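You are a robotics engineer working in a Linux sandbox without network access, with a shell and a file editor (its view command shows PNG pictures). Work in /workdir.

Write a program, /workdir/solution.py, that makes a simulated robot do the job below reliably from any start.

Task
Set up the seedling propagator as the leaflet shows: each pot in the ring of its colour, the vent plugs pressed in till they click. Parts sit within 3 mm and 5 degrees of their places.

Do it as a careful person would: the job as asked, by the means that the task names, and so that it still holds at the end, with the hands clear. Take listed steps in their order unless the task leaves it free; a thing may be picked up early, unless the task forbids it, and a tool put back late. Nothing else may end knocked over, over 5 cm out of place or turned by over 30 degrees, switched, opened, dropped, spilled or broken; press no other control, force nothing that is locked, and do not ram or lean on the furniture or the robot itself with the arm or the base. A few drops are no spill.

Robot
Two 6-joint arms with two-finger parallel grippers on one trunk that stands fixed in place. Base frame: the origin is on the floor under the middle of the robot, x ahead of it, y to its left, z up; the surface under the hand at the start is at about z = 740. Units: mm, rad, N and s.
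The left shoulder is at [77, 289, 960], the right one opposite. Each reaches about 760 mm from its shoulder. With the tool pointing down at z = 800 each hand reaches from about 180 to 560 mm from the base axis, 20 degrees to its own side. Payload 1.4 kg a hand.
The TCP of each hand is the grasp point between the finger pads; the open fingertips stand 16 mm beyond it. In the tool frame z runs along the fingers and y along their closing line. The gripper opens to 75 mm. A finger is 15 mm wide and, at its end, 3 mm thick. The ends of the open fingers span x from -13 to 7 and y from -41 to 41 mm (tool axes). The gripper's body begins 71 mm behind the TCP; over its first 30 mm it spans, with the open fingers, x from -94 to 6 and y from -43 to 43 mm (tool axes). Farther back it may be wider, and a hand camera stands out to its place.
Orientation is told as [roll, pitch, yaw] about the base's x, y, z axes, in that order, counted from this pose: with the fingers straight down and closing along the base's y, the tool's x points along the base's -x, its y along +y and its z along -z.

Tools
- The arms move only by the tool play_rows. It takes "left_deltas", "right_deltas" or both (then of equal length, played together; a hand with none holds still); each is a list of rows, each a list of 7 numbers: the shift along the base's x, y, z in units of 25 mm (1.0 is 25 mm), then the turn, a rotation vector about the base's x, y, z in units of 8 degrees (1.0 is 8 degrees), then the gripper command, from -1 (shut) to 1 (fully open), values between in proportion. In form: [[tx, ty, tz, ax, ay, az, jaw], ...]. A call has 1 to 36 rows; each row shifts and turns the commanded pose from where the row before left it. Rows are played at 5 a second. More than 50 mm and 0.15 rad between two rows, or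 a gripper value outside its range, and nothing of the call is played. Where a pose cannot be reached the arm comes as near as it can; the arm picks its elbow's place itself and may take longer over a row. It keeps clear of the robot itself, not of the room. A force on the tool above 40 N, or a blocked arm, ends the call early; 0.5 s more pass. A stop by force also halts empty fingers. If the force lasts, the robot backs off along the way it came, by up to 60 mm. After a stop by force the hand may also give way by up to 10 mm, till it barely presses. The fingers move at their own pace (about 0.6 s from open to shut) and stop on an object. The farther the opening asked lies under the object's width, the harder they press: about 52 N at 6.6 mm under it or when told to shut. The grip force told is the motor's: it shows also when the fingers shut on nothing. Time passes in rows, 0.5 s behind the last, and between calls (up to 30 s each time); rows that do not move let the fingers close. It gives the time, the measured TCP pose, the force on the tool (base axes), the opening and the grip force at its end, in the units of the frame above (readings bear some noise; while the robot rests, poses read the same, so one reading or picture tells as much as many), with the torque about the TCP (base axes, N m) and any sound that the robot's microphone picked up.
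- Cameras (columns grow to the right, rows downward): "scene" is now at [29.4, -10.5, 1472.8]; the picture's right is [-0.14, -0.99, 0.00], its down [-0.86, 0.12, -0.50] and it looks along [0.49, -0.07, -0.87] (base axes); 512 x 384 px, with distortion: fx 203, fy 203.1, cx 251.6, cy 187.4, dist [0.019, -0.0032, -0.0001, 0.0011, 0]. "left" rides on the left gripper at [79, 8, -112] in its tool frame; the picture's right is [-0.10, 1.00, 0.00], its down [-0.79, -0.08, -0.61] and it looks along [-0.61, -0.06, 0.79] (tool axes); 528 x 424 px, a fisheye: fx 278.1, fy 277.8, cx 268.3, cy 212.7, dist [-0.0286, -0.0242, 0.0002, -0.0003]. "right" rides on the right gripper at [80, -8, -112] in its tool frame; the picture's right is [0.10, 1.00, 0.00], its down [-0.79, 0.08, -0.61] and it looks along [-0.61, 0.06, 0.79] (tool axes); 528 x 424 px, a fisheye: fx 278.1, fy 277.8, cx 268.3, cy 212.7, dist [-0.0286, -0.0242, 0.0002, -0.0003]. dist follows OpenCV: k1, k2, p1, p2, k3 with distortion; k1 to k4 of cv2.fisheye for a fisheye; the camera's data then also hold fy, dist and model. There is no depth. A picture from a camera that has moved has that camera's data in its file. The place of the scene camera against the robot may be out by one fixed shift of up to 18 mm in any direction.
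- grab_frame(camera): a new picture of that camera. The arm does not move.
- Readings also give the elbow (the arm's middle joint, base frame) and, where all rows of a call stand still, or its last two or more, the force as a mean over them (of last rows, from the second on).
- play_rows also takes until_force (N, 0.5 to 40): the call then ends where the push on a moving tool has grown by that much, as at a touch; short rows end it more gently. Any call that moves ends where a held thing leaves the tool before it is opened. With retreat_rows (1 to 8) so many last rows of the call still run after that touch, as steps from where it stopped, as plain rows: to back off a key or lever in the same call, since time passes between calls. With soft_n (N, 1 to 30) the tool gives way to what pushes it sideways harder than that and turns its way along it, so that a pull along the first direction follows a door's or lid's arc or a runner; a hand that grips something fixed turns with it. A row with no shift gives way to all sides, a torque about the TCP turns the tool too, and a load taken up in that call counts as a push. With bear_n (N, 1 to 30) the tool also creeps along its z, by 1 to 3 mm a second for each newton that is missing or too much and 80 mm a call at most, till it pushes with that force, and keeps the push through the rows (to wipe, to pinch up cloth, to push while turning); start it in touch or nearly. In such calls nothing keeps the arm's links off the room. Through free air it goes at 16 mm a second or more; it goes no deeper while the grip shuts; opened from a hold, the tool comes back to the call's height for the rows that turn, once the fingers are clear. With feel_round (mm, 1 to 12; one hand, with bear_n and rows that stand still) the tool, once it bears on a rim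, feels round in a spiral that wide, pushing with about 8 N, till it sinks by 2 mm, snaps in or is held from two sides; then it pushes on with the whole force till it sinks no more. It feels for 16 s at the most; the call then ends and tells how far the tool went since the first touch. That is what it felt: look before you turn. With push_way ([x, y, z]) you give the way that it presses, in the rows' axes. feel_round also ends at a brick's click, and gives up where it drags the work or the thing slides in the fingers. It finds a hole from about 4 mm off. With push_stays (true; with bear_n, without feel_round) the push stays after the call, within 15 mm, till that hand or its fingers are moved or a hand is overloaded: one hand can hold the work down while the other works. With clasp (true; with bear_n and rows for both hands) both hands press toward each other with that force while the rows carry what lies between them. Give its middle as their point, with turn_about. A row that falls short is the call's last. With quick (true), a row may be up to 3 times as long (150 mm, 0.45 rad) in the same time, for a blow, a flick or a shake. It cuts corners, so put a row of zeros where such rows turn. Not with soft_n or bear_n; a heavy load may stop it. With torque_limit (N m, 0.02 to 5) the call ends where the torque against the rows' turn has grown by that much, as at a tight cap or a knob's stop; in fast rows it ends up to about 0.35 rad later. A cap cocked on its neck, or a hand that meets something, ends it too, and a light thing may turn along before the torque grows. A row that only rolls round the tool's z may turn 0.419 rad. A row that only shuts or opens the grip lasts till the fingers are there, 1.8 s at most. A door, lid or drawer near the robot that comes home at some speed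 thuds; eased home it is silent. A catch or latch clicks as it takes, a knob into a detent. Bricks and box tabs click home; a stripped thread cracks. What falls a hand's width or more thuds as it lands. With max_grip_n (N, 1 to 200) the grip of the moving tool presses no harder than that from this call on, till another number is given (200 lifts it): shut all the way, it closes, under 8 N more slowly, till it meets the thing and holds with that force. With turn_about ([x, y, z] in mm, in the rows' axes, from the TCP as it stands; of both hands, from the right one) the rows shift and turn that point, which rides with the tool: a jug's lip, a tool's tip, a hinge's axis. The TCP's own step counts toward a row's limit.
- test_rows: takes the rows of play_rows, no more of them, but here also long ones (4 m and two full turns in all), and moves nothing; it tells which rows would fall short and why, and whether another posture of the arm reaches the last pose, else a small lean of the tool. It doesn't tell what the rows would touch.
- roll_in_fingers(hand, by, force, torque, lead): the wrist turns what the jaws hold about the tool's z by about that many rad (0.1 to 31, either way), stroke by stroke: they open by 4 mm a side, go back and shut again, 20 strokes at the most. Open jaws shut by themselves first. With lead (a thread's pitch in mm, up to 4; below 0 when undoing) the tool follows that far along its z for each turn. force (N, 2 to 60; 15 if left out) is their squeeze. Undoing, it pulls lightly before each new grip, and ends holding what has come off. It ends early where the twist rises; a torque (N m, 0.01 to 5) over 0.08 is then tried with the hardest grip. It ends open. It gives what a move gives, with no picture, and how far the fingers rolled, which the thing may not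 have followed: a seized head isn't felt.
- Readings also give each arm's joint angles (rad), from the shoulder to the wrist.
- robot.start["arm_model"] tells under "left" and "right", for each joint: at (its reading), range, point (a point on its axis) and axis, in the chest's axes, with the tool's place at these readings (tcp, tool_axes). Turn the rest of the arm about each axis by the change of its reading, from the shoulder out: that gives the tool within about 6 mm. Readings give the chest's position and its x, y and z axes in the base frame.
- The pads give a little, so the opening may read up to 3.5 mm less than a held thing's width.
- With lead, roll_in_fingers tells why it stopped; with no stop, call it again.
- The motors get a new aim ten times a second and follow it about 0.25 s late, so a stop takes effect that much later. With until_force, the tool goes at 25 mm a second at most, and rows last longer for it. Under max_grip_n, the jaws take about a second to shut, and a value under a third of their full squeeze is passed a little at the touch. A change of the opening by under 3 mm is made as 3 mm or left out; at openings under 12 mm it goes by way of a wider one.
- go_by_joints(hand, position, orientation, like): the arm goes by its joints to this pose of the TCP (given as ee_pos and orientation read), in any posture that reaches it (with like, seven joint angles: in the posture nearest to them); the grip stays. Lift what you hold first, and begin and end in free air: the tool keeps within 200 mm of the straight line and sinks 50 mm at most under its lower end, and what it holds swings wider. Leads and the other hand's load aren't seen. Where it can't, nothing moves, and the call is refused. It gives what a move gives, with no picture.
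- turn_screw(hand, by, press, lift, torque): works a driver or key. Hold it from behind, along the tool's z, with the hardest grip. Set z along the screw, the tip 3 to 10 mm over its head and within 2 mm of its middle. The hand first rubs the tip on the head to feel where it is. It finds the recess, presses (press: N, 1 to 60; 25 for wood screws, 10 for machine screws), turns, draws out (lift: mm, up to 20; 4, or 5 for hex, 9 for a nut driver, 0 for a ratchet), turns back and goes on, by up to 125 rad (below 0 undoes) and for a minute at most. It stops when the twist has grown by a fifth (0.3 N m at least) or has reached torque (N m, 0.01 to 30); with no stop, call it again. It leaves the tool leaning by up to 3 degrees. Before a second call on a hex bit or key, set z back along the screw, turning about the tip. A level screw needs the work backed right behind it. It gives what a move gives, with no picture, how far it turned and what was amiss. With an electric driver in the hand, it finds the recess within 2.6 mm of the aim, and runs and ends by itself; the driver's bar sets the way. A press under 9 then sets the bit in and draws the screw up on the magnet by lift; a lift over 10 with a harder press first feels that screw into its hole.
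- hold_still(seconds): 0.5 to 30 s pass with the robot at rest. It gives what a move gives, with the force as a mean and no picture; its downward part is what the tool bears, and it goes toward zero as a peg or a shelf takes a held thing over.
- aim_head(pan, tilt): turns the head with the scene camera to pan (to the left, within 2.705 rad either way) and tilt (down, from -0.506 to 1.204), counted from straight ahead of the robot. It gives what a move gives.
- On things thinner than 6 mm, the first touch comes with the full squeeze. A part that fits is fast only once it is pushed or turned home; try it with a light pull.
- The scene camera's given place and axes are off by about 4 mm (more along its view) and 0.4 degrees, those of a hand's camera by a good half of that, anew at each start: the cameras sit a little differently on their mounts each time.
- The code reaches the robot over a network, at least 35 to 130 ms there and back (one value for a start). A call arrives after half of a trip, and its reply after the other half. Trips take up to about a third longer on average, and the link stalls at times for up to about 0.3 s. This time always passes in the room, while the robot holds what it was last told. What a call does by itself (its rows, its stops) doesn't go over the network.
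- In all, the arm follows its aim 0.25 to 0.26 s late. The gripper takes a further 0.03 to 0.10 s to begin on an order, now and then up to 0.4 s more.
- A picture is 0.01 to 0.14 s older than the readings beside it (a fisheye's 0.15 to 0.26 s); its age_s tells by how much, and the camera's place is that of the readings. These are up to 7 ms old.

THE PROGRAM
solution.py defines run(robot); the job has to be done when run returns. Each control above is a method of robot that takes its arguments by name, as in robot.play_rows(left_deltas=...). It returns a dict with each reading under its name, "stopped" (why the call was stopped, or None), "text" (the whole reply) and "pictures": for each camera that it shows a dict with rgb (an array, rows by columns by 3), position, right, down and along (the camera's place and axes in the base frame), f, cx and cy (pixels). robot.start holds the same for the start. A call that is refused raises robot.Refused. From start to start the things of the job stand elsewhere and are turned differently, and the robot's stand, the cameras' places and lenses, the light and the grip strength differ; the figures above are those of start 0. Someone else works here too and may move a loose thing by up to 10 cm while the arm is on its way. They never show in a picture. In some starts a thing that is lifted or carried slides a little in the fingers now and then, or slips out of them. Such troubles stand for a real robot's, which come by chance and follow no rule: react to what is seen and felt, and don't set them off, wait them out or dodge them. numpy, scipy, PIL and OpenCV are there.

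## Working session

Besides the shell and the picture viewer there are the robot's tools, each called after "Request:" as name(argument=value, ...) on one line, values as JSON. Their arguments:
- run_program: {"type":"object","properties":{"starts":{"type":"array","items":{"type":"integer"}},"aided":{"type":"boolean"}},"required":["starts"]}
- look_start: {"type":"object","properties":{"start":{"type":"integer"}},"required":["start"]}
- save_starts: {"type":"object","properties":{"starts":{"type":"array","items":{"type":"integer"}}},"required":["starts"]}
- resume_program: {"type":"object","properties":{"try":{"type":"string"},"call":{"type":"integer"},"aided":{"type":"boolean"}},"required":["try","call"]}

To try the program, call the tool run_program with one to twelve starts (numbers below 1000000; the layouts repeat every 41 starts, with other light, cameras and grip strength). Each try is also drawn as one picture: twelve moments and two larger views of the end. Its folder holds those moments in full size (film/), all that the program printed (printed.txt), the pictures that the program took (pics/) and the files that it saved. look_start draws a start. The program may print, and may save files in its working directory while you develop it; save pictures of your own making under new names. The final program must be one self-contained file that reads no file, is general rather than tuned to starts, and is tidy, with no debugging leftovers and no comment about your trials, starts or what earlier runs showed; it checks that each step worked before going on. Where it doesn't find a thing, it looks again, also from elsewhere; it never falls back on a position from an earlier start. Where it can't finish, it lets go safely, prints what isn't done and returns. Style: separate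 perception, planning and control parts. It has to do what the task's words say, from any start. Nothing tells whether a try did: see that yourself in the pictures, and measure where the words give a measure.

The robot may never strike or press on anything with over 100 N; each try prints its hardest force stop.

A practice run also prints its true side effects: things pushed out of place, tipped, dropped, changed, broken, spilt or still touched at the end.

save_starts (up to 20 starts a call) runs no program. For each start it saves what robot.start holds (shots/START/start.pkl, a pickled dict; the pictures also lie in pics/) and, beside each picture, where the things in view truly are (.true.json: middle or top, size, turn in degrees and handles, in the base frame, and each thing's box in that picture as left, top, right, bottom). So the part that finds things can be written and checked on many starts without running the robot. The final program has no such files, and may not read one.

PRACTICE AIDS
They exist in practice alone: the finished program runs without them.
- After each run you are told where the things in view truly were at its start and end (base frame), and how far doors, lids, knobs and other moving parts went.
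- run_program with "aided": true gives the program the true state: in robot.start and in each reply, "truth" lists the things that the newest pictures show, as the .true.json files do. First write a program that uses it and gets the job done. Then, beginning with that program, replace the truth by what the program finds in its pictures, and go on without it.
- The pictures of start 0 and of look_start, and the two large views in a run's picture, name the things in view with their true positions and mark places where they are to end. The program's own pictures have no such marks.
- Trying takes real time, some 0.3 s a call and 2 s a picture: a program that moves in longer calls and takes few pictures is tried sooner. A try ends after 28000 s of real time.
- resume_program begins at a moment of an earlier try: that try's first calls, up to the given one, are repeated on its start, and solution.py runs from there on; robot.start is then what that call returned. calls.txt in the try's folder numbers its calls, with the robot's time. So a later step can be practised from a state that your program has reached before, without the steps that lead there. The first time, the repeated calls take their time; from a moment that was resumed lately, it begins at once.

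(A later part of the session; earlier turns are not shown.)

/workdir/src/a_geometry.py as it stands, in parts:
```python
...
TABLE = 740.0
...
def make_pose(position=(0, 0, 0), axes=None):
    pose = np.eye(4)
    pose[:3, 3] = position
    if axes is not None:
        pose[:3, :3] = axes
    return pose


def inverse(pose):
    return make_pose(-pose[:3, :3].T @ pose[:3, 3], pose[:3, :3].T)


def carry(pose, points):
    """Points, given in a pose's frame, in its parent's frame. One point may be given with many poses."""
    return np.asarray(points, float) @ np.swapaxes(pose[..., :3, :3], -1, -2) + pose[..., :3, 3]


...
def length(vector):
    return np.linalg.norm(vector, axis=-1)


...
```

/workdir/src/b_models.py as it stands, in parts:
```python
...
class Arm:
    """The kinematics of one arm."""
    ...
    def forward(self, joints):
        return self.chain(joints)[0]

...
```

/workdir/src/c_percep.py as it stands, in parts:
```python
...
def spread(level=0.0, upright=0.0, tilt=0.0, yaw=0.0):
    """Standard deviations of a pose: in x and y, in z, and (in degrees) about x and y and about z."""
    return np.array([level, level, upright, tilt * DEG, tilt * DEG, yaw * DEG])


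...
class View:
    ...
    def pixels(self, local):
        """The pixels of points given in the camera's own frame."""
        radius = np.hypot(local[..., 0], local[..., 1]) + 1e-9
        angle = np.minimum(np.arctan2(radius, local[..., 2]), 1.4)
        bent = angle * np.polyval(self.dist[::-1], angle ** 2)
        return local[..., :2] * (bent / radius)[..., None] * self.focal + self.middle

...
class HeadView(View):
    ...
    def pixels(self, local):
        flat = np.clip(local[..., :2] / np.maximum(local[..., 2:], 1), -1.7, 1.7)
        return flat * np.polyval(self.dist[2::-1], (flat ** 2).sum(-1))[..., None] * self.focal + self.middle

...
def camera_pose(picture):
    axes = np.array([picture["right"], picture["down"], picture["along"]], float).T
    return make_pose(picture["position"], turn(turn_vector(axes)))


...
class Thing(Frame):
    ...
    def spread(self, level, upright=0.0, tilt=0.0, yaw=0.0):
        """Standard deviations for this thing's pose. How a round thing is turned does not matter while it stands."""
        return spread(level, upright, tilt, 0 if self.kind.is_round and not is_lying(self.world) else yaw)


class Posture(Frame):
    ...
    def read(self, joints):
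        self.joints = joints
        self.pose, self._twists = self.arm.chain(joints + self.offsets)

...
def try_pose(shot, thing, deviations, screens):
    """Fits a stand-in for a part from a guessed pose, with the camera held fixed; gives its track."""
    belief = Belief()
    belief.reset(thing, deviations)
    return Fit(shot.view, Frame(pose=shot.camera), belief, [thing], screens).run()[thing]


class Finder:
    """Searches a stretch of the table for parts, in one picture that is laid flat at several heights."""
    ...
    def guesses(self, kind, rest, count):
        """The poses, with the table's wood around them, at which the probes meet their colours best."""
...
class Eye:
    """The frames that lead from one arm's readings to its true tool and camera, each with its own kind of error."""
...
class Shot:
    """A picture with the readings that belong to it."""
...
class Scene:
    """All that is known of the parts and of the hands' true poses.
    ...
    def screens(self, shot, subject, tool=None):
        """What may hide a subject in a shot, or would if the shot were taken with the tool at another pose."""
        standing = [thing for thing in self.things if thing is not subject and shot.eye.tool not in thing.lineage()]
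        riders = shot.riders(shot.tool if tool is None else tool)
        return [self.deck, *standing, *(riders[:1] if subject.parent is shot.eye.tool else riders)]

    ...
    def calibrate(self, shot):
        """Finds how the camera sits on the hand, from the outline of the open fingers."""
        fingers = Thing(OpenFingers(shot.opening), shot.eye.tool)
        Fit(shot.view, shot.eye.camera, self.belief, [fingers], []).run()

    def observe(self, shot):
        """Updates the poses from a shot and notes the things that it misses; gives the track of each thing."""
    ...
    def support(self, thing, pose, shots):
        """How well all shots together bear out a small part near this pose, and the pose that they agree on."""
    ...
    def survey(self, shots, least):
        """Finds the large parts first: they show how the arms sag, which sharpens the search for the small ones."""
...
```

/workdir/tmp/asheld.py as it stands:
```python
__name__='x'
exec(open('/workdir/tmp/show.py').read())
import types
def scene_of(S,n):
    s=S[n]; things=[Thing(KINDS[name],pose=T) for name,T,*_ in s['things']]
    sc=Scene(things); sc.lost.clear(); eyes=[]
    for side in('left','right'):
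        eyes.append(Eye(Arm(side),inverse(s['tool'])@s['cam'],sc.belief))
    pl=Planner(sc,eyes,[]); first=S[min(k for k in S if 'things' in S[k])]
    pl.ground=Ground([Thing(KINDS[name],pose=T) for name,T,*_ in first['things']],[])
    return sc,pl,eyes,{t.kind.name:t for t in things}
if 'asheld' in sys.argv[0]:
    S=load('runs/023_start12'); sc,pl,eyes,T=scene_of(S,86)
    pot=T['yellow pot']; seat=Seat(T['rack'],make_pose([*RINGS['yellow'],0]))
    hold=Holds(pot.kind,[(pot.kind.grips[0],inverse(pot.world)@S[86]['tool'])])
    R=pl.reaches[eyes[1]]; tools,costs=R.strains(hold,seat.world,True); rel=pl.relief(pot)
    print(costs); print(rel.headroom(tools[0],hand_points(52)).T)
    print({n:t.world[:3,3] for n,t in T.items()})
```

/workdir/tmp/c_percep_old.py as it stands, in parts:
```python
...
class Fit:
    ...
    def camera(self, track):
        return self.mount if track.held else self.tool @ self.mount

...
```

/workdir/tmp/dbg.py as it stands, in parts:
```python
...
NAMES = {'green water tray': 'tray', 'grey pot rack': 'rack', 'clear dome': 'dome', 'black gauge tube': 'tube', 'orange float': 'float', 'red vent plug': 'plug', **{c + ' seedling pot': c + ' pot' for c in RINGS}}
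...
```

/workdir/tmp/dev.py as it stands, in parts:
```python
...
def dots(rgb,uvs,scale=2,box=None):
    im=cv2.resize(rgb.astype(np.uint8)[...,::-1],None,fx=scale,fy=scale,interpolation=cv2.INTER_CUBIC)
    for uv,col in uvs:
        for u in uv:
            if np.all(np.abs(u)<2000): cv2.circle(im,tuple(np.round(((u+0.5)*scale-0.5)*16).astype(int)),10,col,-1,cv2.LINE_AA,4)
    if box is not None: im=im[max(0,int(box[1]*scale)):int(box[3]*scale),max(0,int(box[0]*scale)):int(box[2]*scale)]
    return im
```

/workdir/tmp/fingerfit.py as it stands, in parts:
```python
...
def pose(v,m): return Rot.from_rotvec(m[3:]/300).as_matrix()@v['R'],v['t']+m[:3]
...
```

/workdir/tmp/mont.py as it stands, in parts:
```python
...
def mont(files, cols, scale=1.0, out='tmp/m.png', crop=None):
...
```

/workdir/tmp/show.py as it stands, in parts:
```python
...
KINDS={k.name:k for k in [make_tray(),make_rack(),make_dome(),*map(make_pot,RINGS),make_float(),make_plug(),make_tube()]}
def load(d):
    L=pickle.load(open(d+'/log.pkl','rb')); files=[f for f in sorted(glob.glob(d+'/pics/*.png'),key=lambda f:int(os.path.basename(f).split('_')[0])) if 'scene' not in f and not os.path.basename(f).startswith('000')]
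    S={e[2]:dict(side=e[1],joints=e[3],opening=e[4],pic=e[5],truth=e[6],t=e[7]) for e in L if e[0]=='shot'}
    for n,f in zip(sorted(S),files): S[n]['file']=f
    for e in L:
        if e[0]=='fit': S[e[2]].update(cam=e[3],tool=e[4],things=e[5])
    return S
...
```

```bash
cd /workdir; export OMP_NUM_THREADS=1 OPENBLAS_NUM_THREADS=1; python tmp/sum.py 047; python tmp/final.py 047; grep -n "MOVE white" -A32 runs/047_start34/dbg.txt | head -60 | cut -c1-220; grep -n "MISHAP" -B6 -A4 runs/047_start34/dbg.txt | cut -c1-400
```

```text
047_start34 S:white T:"left hand out of reach, approached as far as the arm can: row 29 (row 29: th [the left arm was stopped (out of reach)] S:white SURVEY SURVEY 
   358 rack r7/10(0.2) .. d2.15 r2.18 ok 
   442 tube r22/5(0.3) .... d1.97 r2.45 ok 
   503 float r12/10(0.0) . d1.17 r1.07 ok 
   560 orange pot r42/5(0.3) . d1.67 r1.79 S:white ok 
   623 yellow pot r42/-10(3.3) . d1.2 r2.01 ok 
   680 blue pot r42/10(0.2) . d2.67 r3.0 ok 
   739 white pot r42/-40(7.2)> r1.55 
   781 white pot r42/-10(1.9) . d3.58 r3.28 ok S:rack 
   845 dome l47/25(0.8) .. d1.79 r1.85 ok 
   914 plug r28/10(0.0) . d0.43 P9 r1.4 ok 
   969 plug r28/10(0.2) . d1.7 P9 r0.71 ok S:dome END 1042.5
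047_start75 
    60 rack r7/10(0.2) ... d1.11 r1.24 ok 
   143 tube r22/5(0.3) . d1.17 r1.17 ok 
   190 float r12/10(0.0) .. d0.69 r1.04 ok 
   253 orange pot r42/5(0.3) AGAIN [the orange pot is not where it was] S:orange reloc 
   271 orange pot r42/5(0.3) . d1.15 r2.06 S:orange 
   377 orange pot r42/15(1.2) AGAIN AGAIN RF50/0.78/t6 . d20.9 RF65/0.77/t2 .. d1.18 r0.78 ok 
   443 yellow pot r42/-10(3.3) . d1.26 r1.02 ok 
   504 blue pot r42/10(0.2) . d1.19 r2.25 ok 
   562 white pot r42/-40(6.9)> r2.99 
   610 white pot r42/-5(1.7) T:'stopped in row 10 (right hand): the held thing left the tool; the commanded [the right arm was stopped (the held thing left the tool)] S:white RF58/0.92/t81 
   657 white pot r42/-80(9.7) T:'stopped in row 9 (right hand): the held thing left the tool; the commanded p [the right arm was stopped (the held thing left the tool)] S:white reloc 
   715 white pot r42/-90(9.8) r0.62 
   773 white pot r42/-46(5.7)> r1.38 
   824 white pot r42/-10(3.9) .. d1.2 r1.75 ok S:rack 
   890 dome l47/25(0.7) ..... d2.15 r1.97 ok 
   989 plug r28/10(0.0) . d1.92 P9 r0.56 ok 
  1048 plug r28/10(0.2) . d0.97 P9 r1.62 ok S:dome END 1118.1
047_start34 rack 1.0 dome 1.0 tube 0.0/1.0 t0 float 0.0/1.0 t0 y 1.1/1.3 t0 w 2.2/2.1 t0 b 2.2/1.3 t0 o 2.0/0.7 t0
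047_start75 rack 1.4 dome 1.0 tube 1.0/1.0 t0 float 0.0/1.0 t0 y 1.9/0.5 t0 w 1.2/1.0 t0 b 2.1/0.8 t0 o 1.8/1.6 t0
204: 738.6 MOVE white pot right w 42 tilt -40 cost 7.16 from [ 179. -368.  740.] to [ 241. -358.  740.] skew 0 cpu 159
205- 749.5   #113 m2 white pot 112/0.77 e[-1.1 -1.5  1. ]t0.0/0
206- 754.0   #114 m2 white pot 186/0.75 e[-0.1 -1.4  1. ]t0.0/0
207- 756.4   #115 m1 white pot 238/0.77 e[-0.  -1.3  1. ]t0.0/0
208- 758.2 grasp miss [ 0.8 -0.5 -0.2][ 0.  -0.1 -0.1]
209- 759.9 closed 40.7 42
210- 759.9   #116 m2 white pot 209/0.71 e[ 0.5 -1.3  0.9]t0.5/0
211- 762.2   #117 m1 white pot 208/0.99 e[ 0.1 -0.6 -0.2]t1.4/2
212- 769.1   #118 m2 white pot 210/0.99 e[ 0.4 -1.2  0.1]t1.4/0
213- 772.4    lower 7.04 [-0.1 -1.1 -6.9][ 0.2  0.3 -0. ] [1.1 0.1 0.1]
214- 773.6    lower 3.54 [-0.7  0.  -2.9][ 0.2  0.3 -0. ] [-0.9  0.  -0.3]
215- 774.7    lower 0.04 [-0.6 -0.1 -0.7][ 0.5  0.6 -0. ] [ 0.4  0.2 -0.1]
216- 775.9    lower -3.46 [ 0.1 -0.7 -0.1][-0.3 -0.2  0. ] [-0.1  0.6  0.9]
217- 777.1    lower -4 [ 0.8 -1.4  0.2][-0.  -0.5  0. ] [-0.1 -0.4  0.8]
218- 777.1   #119 m6 white pot 209/0.98 e[-0.2 -1.   1. ]t1.2/1
219- 781.3   #120 m3 white pot 197/1.00 e[-0.3 -0.7  1.5]t0.2/0
220- 781.3 released [ 0.4 -1.4 -0.5][-0.1 -0.2  0. ] fault 1.55
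221: 781.3 MOVE white pot right w 42 tilt -10 cost 1.93 from [ 241. -357.  741.] to [ 244. -228.  744.] skew 0 cpu 164
222- 787.6   #121 m2 white pot 147/0.95 e[-0.7 -0.3  1.7]t0.9/0 rack 252/0.84 e[-0.3  0.5 -0.2]y-0.5t0.1/0
223- 791.8   #122 m2 white pot 166/0.92 e[-0.5 -0.3  1.8]t0.4/0 rack 214/0.87 e[-0.1  0.5 -0.2]y-0.5t0.1/0
224- 795.4   #123 m2 white pot 184/0.92 e[-0.5 -0.2  1.6]t0.3/0 rack 189/0.88 e[ 0.   0.6 -0.2]y-0.5t0.1/0
225- 797.1 grasp miss [ 0.7 -0.2  0.4][-0.1 -0.5 -0. ]
226- 798.8 closed 40.7 42
227- 798.8   #124 m2 white pot 144/0.83 e[-0.5 -0.4  1.1]t0.7/0 rack 188/0.90 e[ 0.   0.6 -0.2]y-0.5t0.1/0
228- 800.9   #125 m1 white pot 144/0.88 e[-0.3  0.2  0.3]t0.9/1 rack 208/0.87 e[ 0.   0.6 -0.2]y-0.5t0.1/0
229- 809.5   #126 m1 white pot 49/0.97 e[-0.3  0.1 -1.3]t1.0/0 rack 218/0.85 e[ 0.3  0.9 -0.2]y-0.4t0.1/0
230- 813.1   #127 m2 white pot 41/0.91 e[-0.3  0.8 -1.3]t0.8/1 rack 220/0.83 e[ 0.4  1.1 -0.2]y-0.4t0.1/0
231- 813.1 align [-0.4 -0.3  0.2][-0.1  0.9 -0. ]
232- 815.2 entered [-0.8 -0.3  2.1][-0.3  1.7  0. ] [ 0.3 -0.6 -0.3]
233- 816.6    lower 16.44 [ -0.3   0.1 -15. ][-0.  -0.1  0. ] [-0.7  0.1 -1.1]
234- 817.7    lower 12.94 [ -1.7  -0.6 -13.8][-0.1  0.4  0. ] [ 0.7  0.2 -0.3]
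235- 818.9    lower 9.44 [ 1.4  0.6 -8.8][-0.  -0.3  0. ] [-0.2  0.3 -0.4]
236- 820.0    lower 5.94 [-0.2  0.4 -6.3][-0.2  0.4  0. ] [ 0.7  0.4 -0.2]
237- 821.2    lower 2.44 [-0.7  0.3 -2. ][ 0.2 -0.  -0. ] [-1.5 -0.4  0.3]
238- 822.4    lower -1.06 [-1.9 -0.7  0.5][-0.2  0.6  0. ] [0.9 0.6 0.7]
239- 823.5    lower -3 [-2.3 -0.4  1.5][-0.2  0.9  0. ] [ 0.6 -0.5  1.2]
240- 823.5   #128 m8 white pot 23/0.76 e[ 0.6  0.7 -1.9]t1.0/1 rack 229/0.82 e[-0.2  1.2 -0.2]y-0.4t0.1/0
241- 823.5 down [-2.9 -0.3  1.8][-0.3  1.1  0. ] fault 3.58 [ 0.6 -0.5  1.2]
242- 823.5 centred [-1.7  0.1  0.5][-0.3  1.1  0. ] [1.1 0.4 0. ] -1.78
243- 825.4 centred [-2.3 -0.1  0. ][-0.3  1.1  0. ] [1.1 0.4 0. ] -1.78
244- 826.5 centred [-0.9  0.7  0.2][-0.   0.9 -0. ] [1.1 0.4 0. ] -1.78
245- 827.7 centred [-0.5 -0.7  0. ][-0.2  0.8  0. ] [1.1 0.4 0. ] -1.78
246- 831.6   #129 m6 white pot 33/0.98 e[ 0.6  1.  -0.4]t0.7/0 rack 247/0.85 e[-0.   1.3 -0.2]y-0.2t0.1/0
247- 831.6 released [-2.4 -1.5  1.3][-0.1  0.8  0. ] fault 3.28
248- 831.6 DONE white pot
249- 831.6 SEARCH rack
250- 844.7   #130 m3 rack 285/0.77 e[ 0.5  0.7 -0.2]y0.1t0.1/0
251- 844.7 MOVE dome left w 47 tilt 25 cost 0.77 from [501.  47. 740.] to [ 284. -178.  766.] skew 0 cpu 171
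252- 859.4   #131 m3 dome 386/0.95 e[ 0.4  2.6 -0. ]y0.2t0.0/0 tray 41/0.96 e[ 0.6 -0.1  0. ]y0.7t0.0/0
253- 861.4   #132 m1 dome 396/0.94 e[ 0.5  2.8 -0. ]y0.2t0.0/0 tray 40/0.95 e[ 0.6 -0.   0. ]y0.7t0.0/0
14- 150.7 survey tray[ 284. -178.] rack[ 516. -389.] dome[503.  48.] yellow pot[ 211. -481.] blue pot[ 300. -403.] orange pot[ 443. -240.] float[343. 107.] plug[344.  21.] plug[244. 120.] white pot[284. 318.] tube[ 423. -105.]
15- 150.7 SEARCH white pot
16- 179.8   #25 m28 white pot 106/0.28 e[106.2 685.6   1. ]t0.0/0
17- 179.8    refit 107/0.32/t0 58/0.42/t80 False
18- 179.8    sightings 0.17/[312. 311.]t81
19- 187.1 TEXT ["left hand out of reach, approached as far as the arm can: row 29 (row 29: the arm would meet the robot's body; short by 2.0 mm and 0.052 rad)"]
20: 187.1 MISHAP the left arm was stopped (out of reach)
21- 187.1 SEARCH white pot
22- 195.8   #26 m2 white pot 110/0.33 e[106.3 685.6   1. ]t0.0/0
23- 195.8    refit 106/0.30/t0 54/0.45/t81 False
24- 195.8    sightings 0.17/[310. 309.]t80
```

```bash
cd /workdir; export OMP_NUM_THREADS=1 OPENBLAS_NUM_THREADS=1; sed -n 1,48p runs/047_start34/dbg.txt | cut -c1-330; echo; sed -n 1,6p runs/047_start75/dbg.txt | cut -c1-330; cat tmp/rep.py | head -40; cat tmp/dettest.py | head -50
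```

```text
  60.1    sightings 0.97/[ 288. -174.]t0 0.86/[ 265. -187.]t0
  60.1    sightings 0.98/[ 525. -391.]t0 0.61/[ 511. -383.]t0
  60.1    sightings 0.92/[500.  50.]t0
  60.1    sightings 0.53/[ 209. -482.]t0
  60.1    sightings 0.79/[ 301. -404.]t0
  60.1    sightings 0.79/[ 443. -241.]t0
  60.1    sightings 0.93/[342. 106.]t0 0.93/[342. 106.]t0
  60.1    sightings 0.89/[344.  21.]t0 0.86/[244. 120.]t0
  60.1    sightings 0.86/[244. 120.]t0
  60.1    sightings 0.39/[287. 331.]t0 0.28/[286. 314.]t0 0.32/[ 691. -274.]t0
  60.1    sightings 0.82/[ 423. -105.]t0 0.40/[ 680. -179.]t0 0.41/[ 717. -310.]t0 0.35/[ 703. -147.]t0 0.41/[ 717. -309.]t0
  60.1 survey tray[ 283. -178.] rack[ 516. -389.] dome[503.  47.] yellow pot[ 211. -483.] blue pot[ 300. -403.] orange pot[ 443. -240.] float[342. 106.] plug[344.  21.] plug[244. 120.] tube[ 423. -106.]
 150.7    sightings 0.40/[288. 331.]t0 0.32/[287. 332.]t0 0.37/[ 708. -253.]t0 0.26/[669. 546.]t0 0.37/[ 694. -265.]t0 0.32/[ 713. -110.]t0 0.35/[ 665. -337.]t0
 150.7 survey tray[ 284. -178.] rack[ 516. -389.] dome[503.  48.] yellow pot[ 211. -481.] blue pot[ 300. -403.] orange pot[ 443. -240.] float[343. 107.] plug[344.  21.] plug[244. 120.] white pot[284. 318.] tube[ 423. -105.]
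 150.7 SEARCH white pot
 179.8   #25 m28 white pot 106/0.28 e[106.2 685.6   1. ]t0.0/0
 179.8    refit 107/0.32/t0 58/0.42/t80 False
 179.8    sightings 0.17/[312. 311.]t81
 187.1 TEXT ["left hand out of reach, approached as far as the arm can: row 29 (row 29: the arm would meet the robot's body; short by 2.0 mm and 0.052 rad)"]
 187.1 MISHAP the left arm was stopped (out of reach)
 187.1 SEARCH white pot
 195.8   #26 m2 white pot 110/0.33 e[106.3 685.6   1. ]t0.0/0
 195.8    refit 106/0.30/t0 54/0.45/t81 False
 195.8    sightings 0.17/[310. 309.]t80
 211.4   #27 m2 white pot 108/0.25 e[106.2 685.6   1. ]t0.0/0
 211.4    refit 106/0.21/t0 58/0.38/t80 False
 211.4    sightings 0.23/[310. 309.]t81
 230.6   #28 m4 white pot 44/0.17 e[106.2 685.6   1. ]t0.0/0
 230.6    refit 40/0.30/t0 43/0.38/t80 False
 230.6    sightings 0.25/[310. 309.]t80
 287.1    sightings 0.18/[289. 332.]t0 0.29/[459. 415.]t81 0.31/[309. 304.]t80 0.37/[ 693. -346.]t81
 287.1 survey tray[ 283. -178.] rack[ 516. -389.] dome[503.  48.] yellow pot[ 212. -481.] blue pot[ 301. -403.] orange pot[ 443. -240.] float[342. 107.] plug[344.  21.] plug[244. 120.] tube[ 423. -105.]
 357.9    sightings 0.56/[ 178. -372.]t0 0.07/[286. 328.]t0 0.36/[ 708. -254.]t0 0.17/[290. 332.]t0 0.37/[ 664. -336.]t0 0.31/[ 683. -269.]t81 0.28/[597. 495.]t81 0.34/[451. 419.]t81 0.37/[ 702. -337.]t81 0.31/[ 742. -243.]t81 0.32/[597. 450.]t81 0.29/[ 741. -251.]t80
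 357.9 survey tray[ 284. -178.] rack[ 517. -389.] dome[503.  48.] yellow pot[ 211. -482.] blue pot[ 301. -403.] orange pot[ 443. -240.] float[343. 107.] plug[344.  21.] plug[244. 120.] white pot[ 178. -369.] tube[ 423. -105.]
 357.9 MOVE rack right w 7 tilt 10 cost 0.22 from [ 517. -389.  740.] to [ 284. -178.  744.] skew 0 cpu 115
 394.9   #53 m28 rack 459/1.00 e[ 0.8 -1.1  0. ]y-0.6t0.0/0 tray 0/0.00 e[ 0.8 -0.5 -0. ]y0.6t0.0/0
 399.3   #54 m2 rack 542/1.00 e[ 0.5 -1.2  0. ]y-0.7t0.0/0 tray 0/0.00 e[ 0.8 -0.5 -0. ]y0.6t0.0/0
 401.2   #55 m1 rack 603/1.00 e[ 0.4 -1.3  0. ]y-0.8t0.0/0 tray 0/0.00 e[ 0.8 -0.5 -0. ]y0.6t0.0/0
 401.2 grasp miss [ 0.1 -0.8  0.5][-0.2 -0.2 -0.1]
 402.8 closed 7.2 7
 402.8   #56 m1 rack 610/1.00 e[ 0.5 -1.7  0.7]y-0.7t0.1/0 tray 0/0.00 e[ 0.8 -0.5 -0. ]y0.6t0.0/0
 404.6   #57 m1 rack 610/1.00 e[ 0.5 -2.5  1.6]y-0.7t0.3/0 tray 0/0.00 e[ 0.8 -0.5 -0. ]y0.6t0.0/0
 416.1   #58 m2 rack 611/1.00 e[0.1 0.5 0.7]y0.1t3.7/4 tray 201/0.84 e[ 1.3 -0.8 -0. ]y0.4t0.0/0
 421.9   #59 m1 rack 611/0.99 e[1.1 0.6 1. ]y0.2t0.2/0 tray 21/0.75 e[ 0.8 -0.7 -0. ]y0.6t0.0/0
 425.2   #60 m2 rack 611/0.95 e[0.8 0.2 0.1]y-0.4t0.2/0 tray 24/0.92 e[ 0.7 -0.6 -0. ]y0.5t0.0/0
 425.2 align [0.6 0.4 1.9][ 0.1 -0.1 -0.2]
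 426.9 entered [2.  1.2 2.8][0.2 0.2 0. ] [1.9 0.3 0.2]
 428.1    lower 15.71 [  0.5   0.9 -15.3][ 0.2 -0.1 -0.3] [-0.5 -0.8 -0.8]

  60.0    sightings 0.99/[ 288. -174.]t0 0.86/[ 265. -187.]t0
  60.0    sightings 0.98/[ 524. -389.]t0 0.56/[ 511. -381.]t0
  60.0    sightings 0.92/[502.  47.]t0
  60.0    sightings 0.58/[ 209. -484.]t0
  60.0    sightings 0.80/[ 300. -404.]t0
  60.0    sightings 0.77/[ 443. -242.]t0
exec(open('/workdir/tmp/dev.py').read())
P=pickle.load(open(f'runs/{sys.argv[1]}/rep.pkl','rb')); np.set_printoptions(precision=1)
for key in dict.fromkeys((p[0],p[1]) for p in P):
    Q=[p for p in P if p[:2]==key][1:]; A=Arm(key[0])
    lag=np.array([p[2]-p[3] for p in Q])*1000; foot=lambda j: carry(A.forward(j),[0,0,55])
    e=np.array([foot(p[3])-foot(p[2]) for p in Q]); later=np.array([foot(p[4])-foot(p[3]) for p in Q])
    print(f'{key[0]:5} {key[1]:8} lag',lag.mean(0),'sd',lag.std(0),'xyz sd',e.std(0).round(2).tolist(),'later',np.abs(later).mean(0).round(2).tolist())
exec(open('/workdir/tmp/dev.py').read())
K=[make_tray(),make_rack(),make_dome(),*map(make_pot,('yellow','blue','orange')),make_float(),make_plug(),make_plug(),make_pot('white'),make_tube()]
_s=Scene.support
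def sup(self,thing,pose,shots):
    kind=thing.kind
    q,pose=_s(self,thing,pose,shots); SUP.setdefault(kind.name,[]).append(f'{q:.2f}/{min(length(pose[:2,3]-T[:2,3]) for n,T in TR if n==kind.name):.0f}'); return q,pose
Scene.support=sup
for s in map(int,sys.argv[1:]):
    st,L=pickle.load(open(f'runs/010_start{s}/log.pkl','rb')); TR=truth(s); t0=time.time(); SUP={}
    things=[Thing(k) for k in K]
    sc=Scene(things); eyes={a:Eye(Arm(a),inverse(tool_of(st,a))@cam_of(st['pictures'][a]),sc.belief) for a in('left','right')}; shots=[]; m0={a:e.camera.pose for a,e in eyes.items()}
    for e in L:
        for side,p in e.get('pics',{}).items():
            ey=eyes[side]; ey.posture.read(ey.posture.arm.inverse(tool_of(e['r'],side))); shots.append(Shot(ey,p,e['r'][side+'_opening'],None))
            sc.calibrate(shots[-1])
    sc.survey(shots)
    print('start',s,round(time.time()-t0),'s','doubted',[t.kind.name for t in sc.doubted])
    for t in things:
        if t not in sc.things: print('  MISSING',t.kind.name,SUP.get(t.kind.name)); continue
        T=min((T for n,T in TR if n==t.kind.name),key=lambda T:length(T[:2,3]-t.pose[:2,3]))
        print(f'  {t.kind.name:11}',(t.pose[:2,3]-T[:2,3]).round(1),'' if t.kind.is_round else round(((heading(t.pose)-heading(T))/DEG+90)%180-90,1),*SUP.get(t.kind.name,[]))
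import resource; print('peak MB',resource.getrusage(resource.RUSAGE_SELF).ru_maxrss//1024)
```

```bash
cd /workdir; cat tmp/smoke.py; ls tmp | tail -32 | tr '\n' ' '; cat tmp/surv*.py 2>/dev/null | head -50
```

```text
# smoke test: replays a run's pictures to the program (kinematic robot), till they run out
import sys; args=sys.argv[1:]; sys.argv=sys.argv[:1]+['smoke']
src=open('/workdir/tmp/fake.py').read(); exec(src[:src.index('def _obs')])
show=open('/workdir/tmp/show.py').read(); exec(show[show.index('def load'):show.index('def view_of')])
d='/workdir/runs/'+args[0]; S=load(d); left=[S[n] for n in sorted(S)][:int(args[1]) if len(args)>1 else 40]
class Out(BaseException): pass
class Replay(Fake):
    def grab_frame(s,camera):
        if camera=='scene': return s.reply()
        if not left: raise Out
        e=left.pop(0); s.last=e; return dict(pictures={camera:dict(e['pic'],rgb=cv2.imread(e['file'])[...,::-1])},truth=e['truth'])
_shoot=Hand.shoot
def shoot(self):
    if left: R.q[self.side]=self.joints=left[0]['joints']; self.eye.posture.read(self.joints); self.command=self.joints; R.cmd[self.side]=self.arm.forward(self.joints)
    return _shoot(self)
Hand.shoot=shoot
_take=Workplace.take
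def take(self,move): R.width=move.grip.width; return _take(self,move)
Workplace.take=take
R=Replay(int(args[0].split('start')[1])%41)
try: run(R)
except Out: pass
print(os.popen(r'grep -v "lower\|align" dbg.txt | cut -c1-150 | tail -%s'%(args[2] if len(args)>2 else 12)).read())
s2.pkl sagtest.py seatedtest.py selfcol.py selfhit.py show.py slips.py smoke.py src_016 src_018 src_023 src_030 src_032 src_034 src_039 src_040 src_042 src_043 src_044 src_v1 steps.py sum.py surv.py surv2.py t.py tilt.py truecam.py tubere.py vis.py woodt.py x_ring.py x_sync.py # replays the first survey of logged runs: margins of true and false sightings
exec(open('/workdir/tmp/asheld.py').read().split("if 'asheld'")[0])
DBG=types.SimpleNamespace(note=lambda *a:None)
_s=Scene._sightings
def sightings(self,thing,rest,finders):
    r=_s(self,thing,rest,finders); SUP[thing]=r; return r
Scene._sightings=sightings
order=['tray','rack','dome','yellow pot','blue pot','orange pot','float','plug','plug','white pot','tube']
for d in sys.argv[1:]:
    d=d if '/' in d else 'runs/'+d; S=load(d); st=pickle.load(open(f"/workdir/shots/{int(d.split('start')[1])%41}/start.pkl",'rb')); SUP={}
    things=[Thing(KINDS[k]) for k in order]; sc=Scene(things); shots=[]; eyes={}; TR=[]
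    for n in range(1,11):
        s=S[n]; a=s['side']; TR+=s['truth']
        if a not in eyes: eyes[a]=Eye(Arm(a),inverse(Arm(a).forward(s['joints']))@camera_pose(s['pic']),sc.belief)
        eyes[a].posture.read(s['joints']); shots.append(Shot(eyes[a],dict(s['pic'],rgb=cv2.imread(s['file'])[...,::-1]),s['opening'],None)); sc.calibrate(shots[-1])
    sc.survey(shots,0.5); out=[]
    for t in things:
        dist=lambda p:min([length(p[:2,3]-x['centre'][:2]) for x in TR if NAMES.get(x['name'])==t.kind.name] or [999])
        good=max([q for q,p in SUP[t] if dist(p)<16],default=0); bad=max([q for q,p in SUP[t] if dist(p)>=16],default=0)
        if good<0.68 or bad>good-0.25 or t in sc.lost or dist(t.pose)>7: out.append(f"{t.kind.name}:{good:.2f}/{bad:.2f}"+('LOST' if t in sc.lost else f' d{dist(t.pose):.0f}'))
    print(d.split('/')[-1],*out,'doubted:'+','.join(t.kind.name for t in sc.doubted) if sc.doubted else '',flush=True)
src=open('/workdir/tmp/surv.py').read(); name=sys_name=__import__('sys').argv.pop(); exec(src[:src.index("    sc.survey(shots,0.5)")]+"    sc.survey(shots,0.5)\n")
t=[t for t in things if t.kind.name==name][0]; q,pose=max(SUP[t],key=lambda x:x[0]); ims=[]
guess,belief=Thing(t.kind,pose=pose),Belief(); belief.reset(guess,guess.spread(6,yaw=4))
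for shot in sorted(shots,key=lambda s:length(s.camera[:3,3]-pose[:3,3])):
    belief.loosen(guess,spread(1.2,0.5)); k=Fit(shot.view,Frame(pose=shot.camera),belief,[guess],sc.screens(shot,t)).run()[guess]
    print(shots.index(shot),k.count,f'match {k.match:.2f} fill {k.fill:.2f} q {k.quality:.2f} view {k.in_view:.2f}',guess.pose[:2,3].round())
    if k.count>=10:
        c=shot.view.pixels(carry(inverse(shot.camera),guess.middle)); ims.append(dots(shot.view.rgb,[(shot.view.pixels(carry(inverse(shot.camera)@guess.world,k.points)),(0,0,255))],4,(c[0]-35,c[1]-35,c[0]+35,c[1]+35)))
mont(ims,5)
```

```bash
cd /workdir; export OMP_NUM_THREADS=1 OPENBLAS_NUM_THREADS=1; cat > tmp/surv3.py <<'EOF'
# replays the first N survey shots of a run; shows how the true white pot scores in each
import sys; run_,N,name=sys.argv[1],int(sys.argv[2]),sys.argv[3]; sys.argv=sys.argv[:1]
exec(open('/workdir/tmp/asheld.py').read().split("if 'asheld'")[0])
DBG=types.SimpleNamespace(note=lambda *a:None)
order=['tray','rack','dome','yellow pot','blue pot','orange pot','float','plug','plug','white pot','tube']
d='runs/'+run_; S=load(d)
things=[Thing(KINDS[k]) for k in order]; sc=Scene(things); shots=[]; eyes={}; TR=[]
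for n in range(1,N+1):
    s=S[n]; a=s['side']; TR+=s['truth']
    if a not in eyes: eyes[a]=Eye(Arm(a),inverse(Arm(a).forward(s['joints']))@camera_pose(s['pic']),sc.belief)
    eyes[a].posture.read(s['joints']); shots.append(Shot(eyes[a],dict(s['pic'],rgb=cv2.imread(s['file'])[...,::-1]),s['opening'],None)); sc.calibrate(shots[-1])
sc.survey(shots[:10],0.5)
for s in shots[10:]: sc.observe(s)
t=[t for t in things if t.kind.name==name][0]; c=[x['centre'] for x in TR if NAMES.get(x['name'])==name][0]; pose=make_pose([*c[:2],TABLE]); ims=[]
for i,shot in enumerate(shots):
    g=Thing(t.kind,pose=pose); k=try_pose(shot,g,g.spread(7,10,2,6),sc.screens(shot,t))
    if k.count<10: continue
    F=Finder(shot,sc.WHOLE_TABLE); G=F.guesses(t.kind,t.kind.rests[0],30); rank=[j for j,p in enumerate(G) if length(p[:2,3]-c[:2])<20]
    print(i+1,shot.camera[:3,3].round(),k.count,f'match {k.match:.2f} fill {k.fill:.2f} q {k.quality:.2f} view {k.in_view:.2f} seen {k.seen:.2f}',g.pose[:3,3].round(),'rank',rank,len(G))
    u=shot.view.pixels(carry(inverse(shot.camera),g.middle)); ims.append(dots(shot.view.rgb,[(shot.view.pixels(carry(inverse(shot.camera)@g.world,k.points)),(0,0,255))],4,(u[0]-40,u[1]-40,u[0]+40,u[1]+40)))
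    ims.append(dots(np.repeat(np.clip(shot.view.maps[...,6:7],0,1),3,-1)*255,[],4,(u[0]-40,u[1]-40,u[0]+40,u[1]+40)))
print('support',sc.support(t,pose,shots)[0]); mont(ims,4)
EOF
python tmp/surv3.py 047_start34 24 "white pot"; cp tmp/m.png tmp/m1.png; python tmp/surv3.py 047_start75 10 "white pot"; sed -n 10p runs/047_start75/dbg.txt
```

```text
4 [ 149.  145. 1094.] 12 match 0.35 fill 0.43 q 0.22 view 0.42 seen 0.60 [ 178. -368.  740.] rank [] 30
9 [ 153. -142. 1099.] 19 match 0.69 fill 0.62 q 0.69 view 0.74 seen 0.66 [ 178. -372.  742.] rank [10] 30
10 [ 148. -434. 1115.] 27 match 0.88 fill 0.89 q 0.88 view 0.93 seen 0.71 [ 178. -370.  743.] rank [25] 30
15 [ 282.  142. 1047.] 22 match 0.23 fill 0.23 q 0.04 view 0.94 seen 1.00 [ 178. -368.  740.] rank [] 30
23 [ 231. -274. 1080.] 41 match 0.62 fill 0.72 q 0.62 view 1.00 seen 1.00 [ 175. -372.  746.] rank [4] 30
24 [ 148. -435. 1116.] 28 match 1.00 fill 0.85 q 1.00 view 0.93 seen 0.70 [ 178. -371.  743.] rank [] 30
support 0.5953553108902462
4 [ 152.  144. 1096.] 12 match 0.75 fill 0.57 q 0.70 view 0.41 seen 0.57 [ 179. -371.  750.] rank [] 30
9 [ 154. -141. 1099.] 19 match 0.70 fill 0.73 q 0.70 view 0.74 seen 0.66 [ 180. -373.  741.] rank [5] 30
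10 [ 152. -437. 1114.] 29 match 1.00 fill 0.86 q 1.00 view 0.96 seen 0.74 [ 179. -372.  743.] rank [29] 30
support 0.6702223329114184
  60.0    sightings 0.68/[ 180. -373.]t0 0.31/[286. 330.]t0 0.27/[ 690. -274.]t0
```

View /workdir/tmp/m1.png

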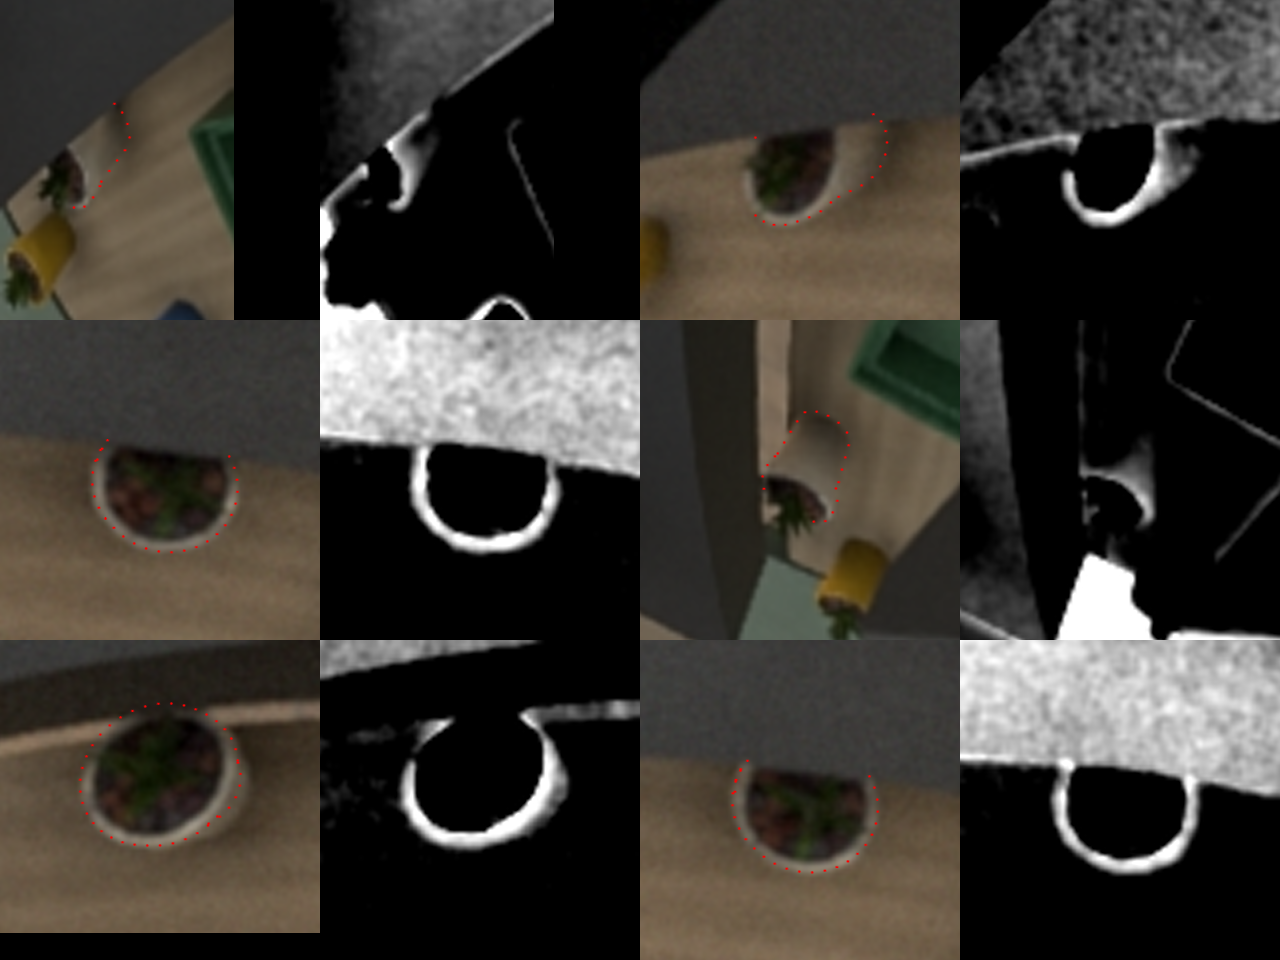

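```bash
cd /workdir; export OMP_NUM_THREADS=1 OPENBLAS_NUM_THREADS=1; sed -i "s/'rank',rank,len(G))/'rank',rank,len(G),*[f'{p[0,3]:.0f},{p[1,3]:.0f}'+'T'*sc.is_taken(t.kind,p) for p in G[:12]])/" tmp/surv3.py; python tmp/surv3.py 047_start34 24 "white pot"; grep -n "sightings" src/c_percep.py
```

```text
4 [ 149.  145. 1094.] 12 match 0.35 fill 0.43 q 0.22 view 0.42 seen 0.60 [ 178. -368.  740.] rank [] 30 284,310 149,196 149,223 155,322 155,295 548,-14T 725,-167 620,61 755,-26 581,-35 293,-374T 545,424
9 [ 153. -142. 1099.] 19 match 0.69 fill 0.62 q 0.69 view 0.74 seen 0.66 [ 178. -372.  742.] rank [10] 30 146,-218 536,-377T 152,289 461,-371T 551,418 404,-563 488,-398T 251,427 284,286 689,-11 179,-368 302,-416T
10 [ 148. -434. 1115.] 27 match 0.88 fill 0.89 q 0.88 view 0.93 seen 0.71 [ 178. -370.  743.] rank [25] 30 629,-560 668,-278 155,-419 668,-335 365,-566 503,-476T 788,-254 725,-266 488,-374T 554,-398T 296,-404T 491,-416T
15 [ 282.  142. 1047.] 22 match 0.23 fill 0.23 q 0.04 view 0.94 seen 1.00 [ 178. -368.  740.] rank [] 30 467,-353T 155,-557 524,-341T 599,61 665,-209 518,94T 161,-527 479,-419T 500,-503 641,7 491,-467T 491,34T
23 [ 231. -274. 1080.] 41 match 0.62 fill 0.72 q 0.62 view 1.00 seen 1.00 [ 175. -372.  746.] rank [4] 30 524,-314T 473,-323T 536,-566 515,-362T 176,-374 224,-569 533,52T 575,88 485,1T 806,475 521,109T 539,136
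24 [ 148. -435. 1116.] 28 match 1.00 fill 0.85 q 1.00 view 0.93 seen 0.70 [ 178. -371.  743.] rank [] 30 671,-275 632,-560 671,-335 155,-422 368,-566 725,-266 488,-374T 554,-398T 509,-473T 494,-419T 791,-251 668,40
support 0.5953553108902462
453:        eye, sightings = self.shot.camera[:3, 3], []
459:            sightings.append((track.quality * track.in_view, rest.below(make_pose(place, thing.pose[:3, :3]))))
460:        return sightings
666:        sightings = [one for rest in self._rests(thing) for one in self._sightings(thing, rest, finders, least)]
668:        sightings = [(quality - 0.2 * any(length(place - pose[:2, 3]) < 25 for place in refuted), pose)
669:                     for quality, pose in sightings]
670:        DBG.note("   sightings", *[f"{q:.2f}/{p[:2, 3].round()}t{lean(p) / DEG:.0f}" for q, p in sightings])  # dbg
671:        quality, pose = max(sightings, key=lambda sighting: sighting[0], default=(0, None))
680:    def _sightings(self, thing, rest, finders, least):
681:        kind, sightings = thing.kind, []
684:            is_new = all(length(pose[:2, 3] - other[:2, 3]) > 14 for _, other in sightings)
686:                sightings.append((quality, pose))
688:            return [self.support(thing, pose, [finder.shot for finder in finders]) for _, pose in sightings[:7]]
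689:        return sightings
```

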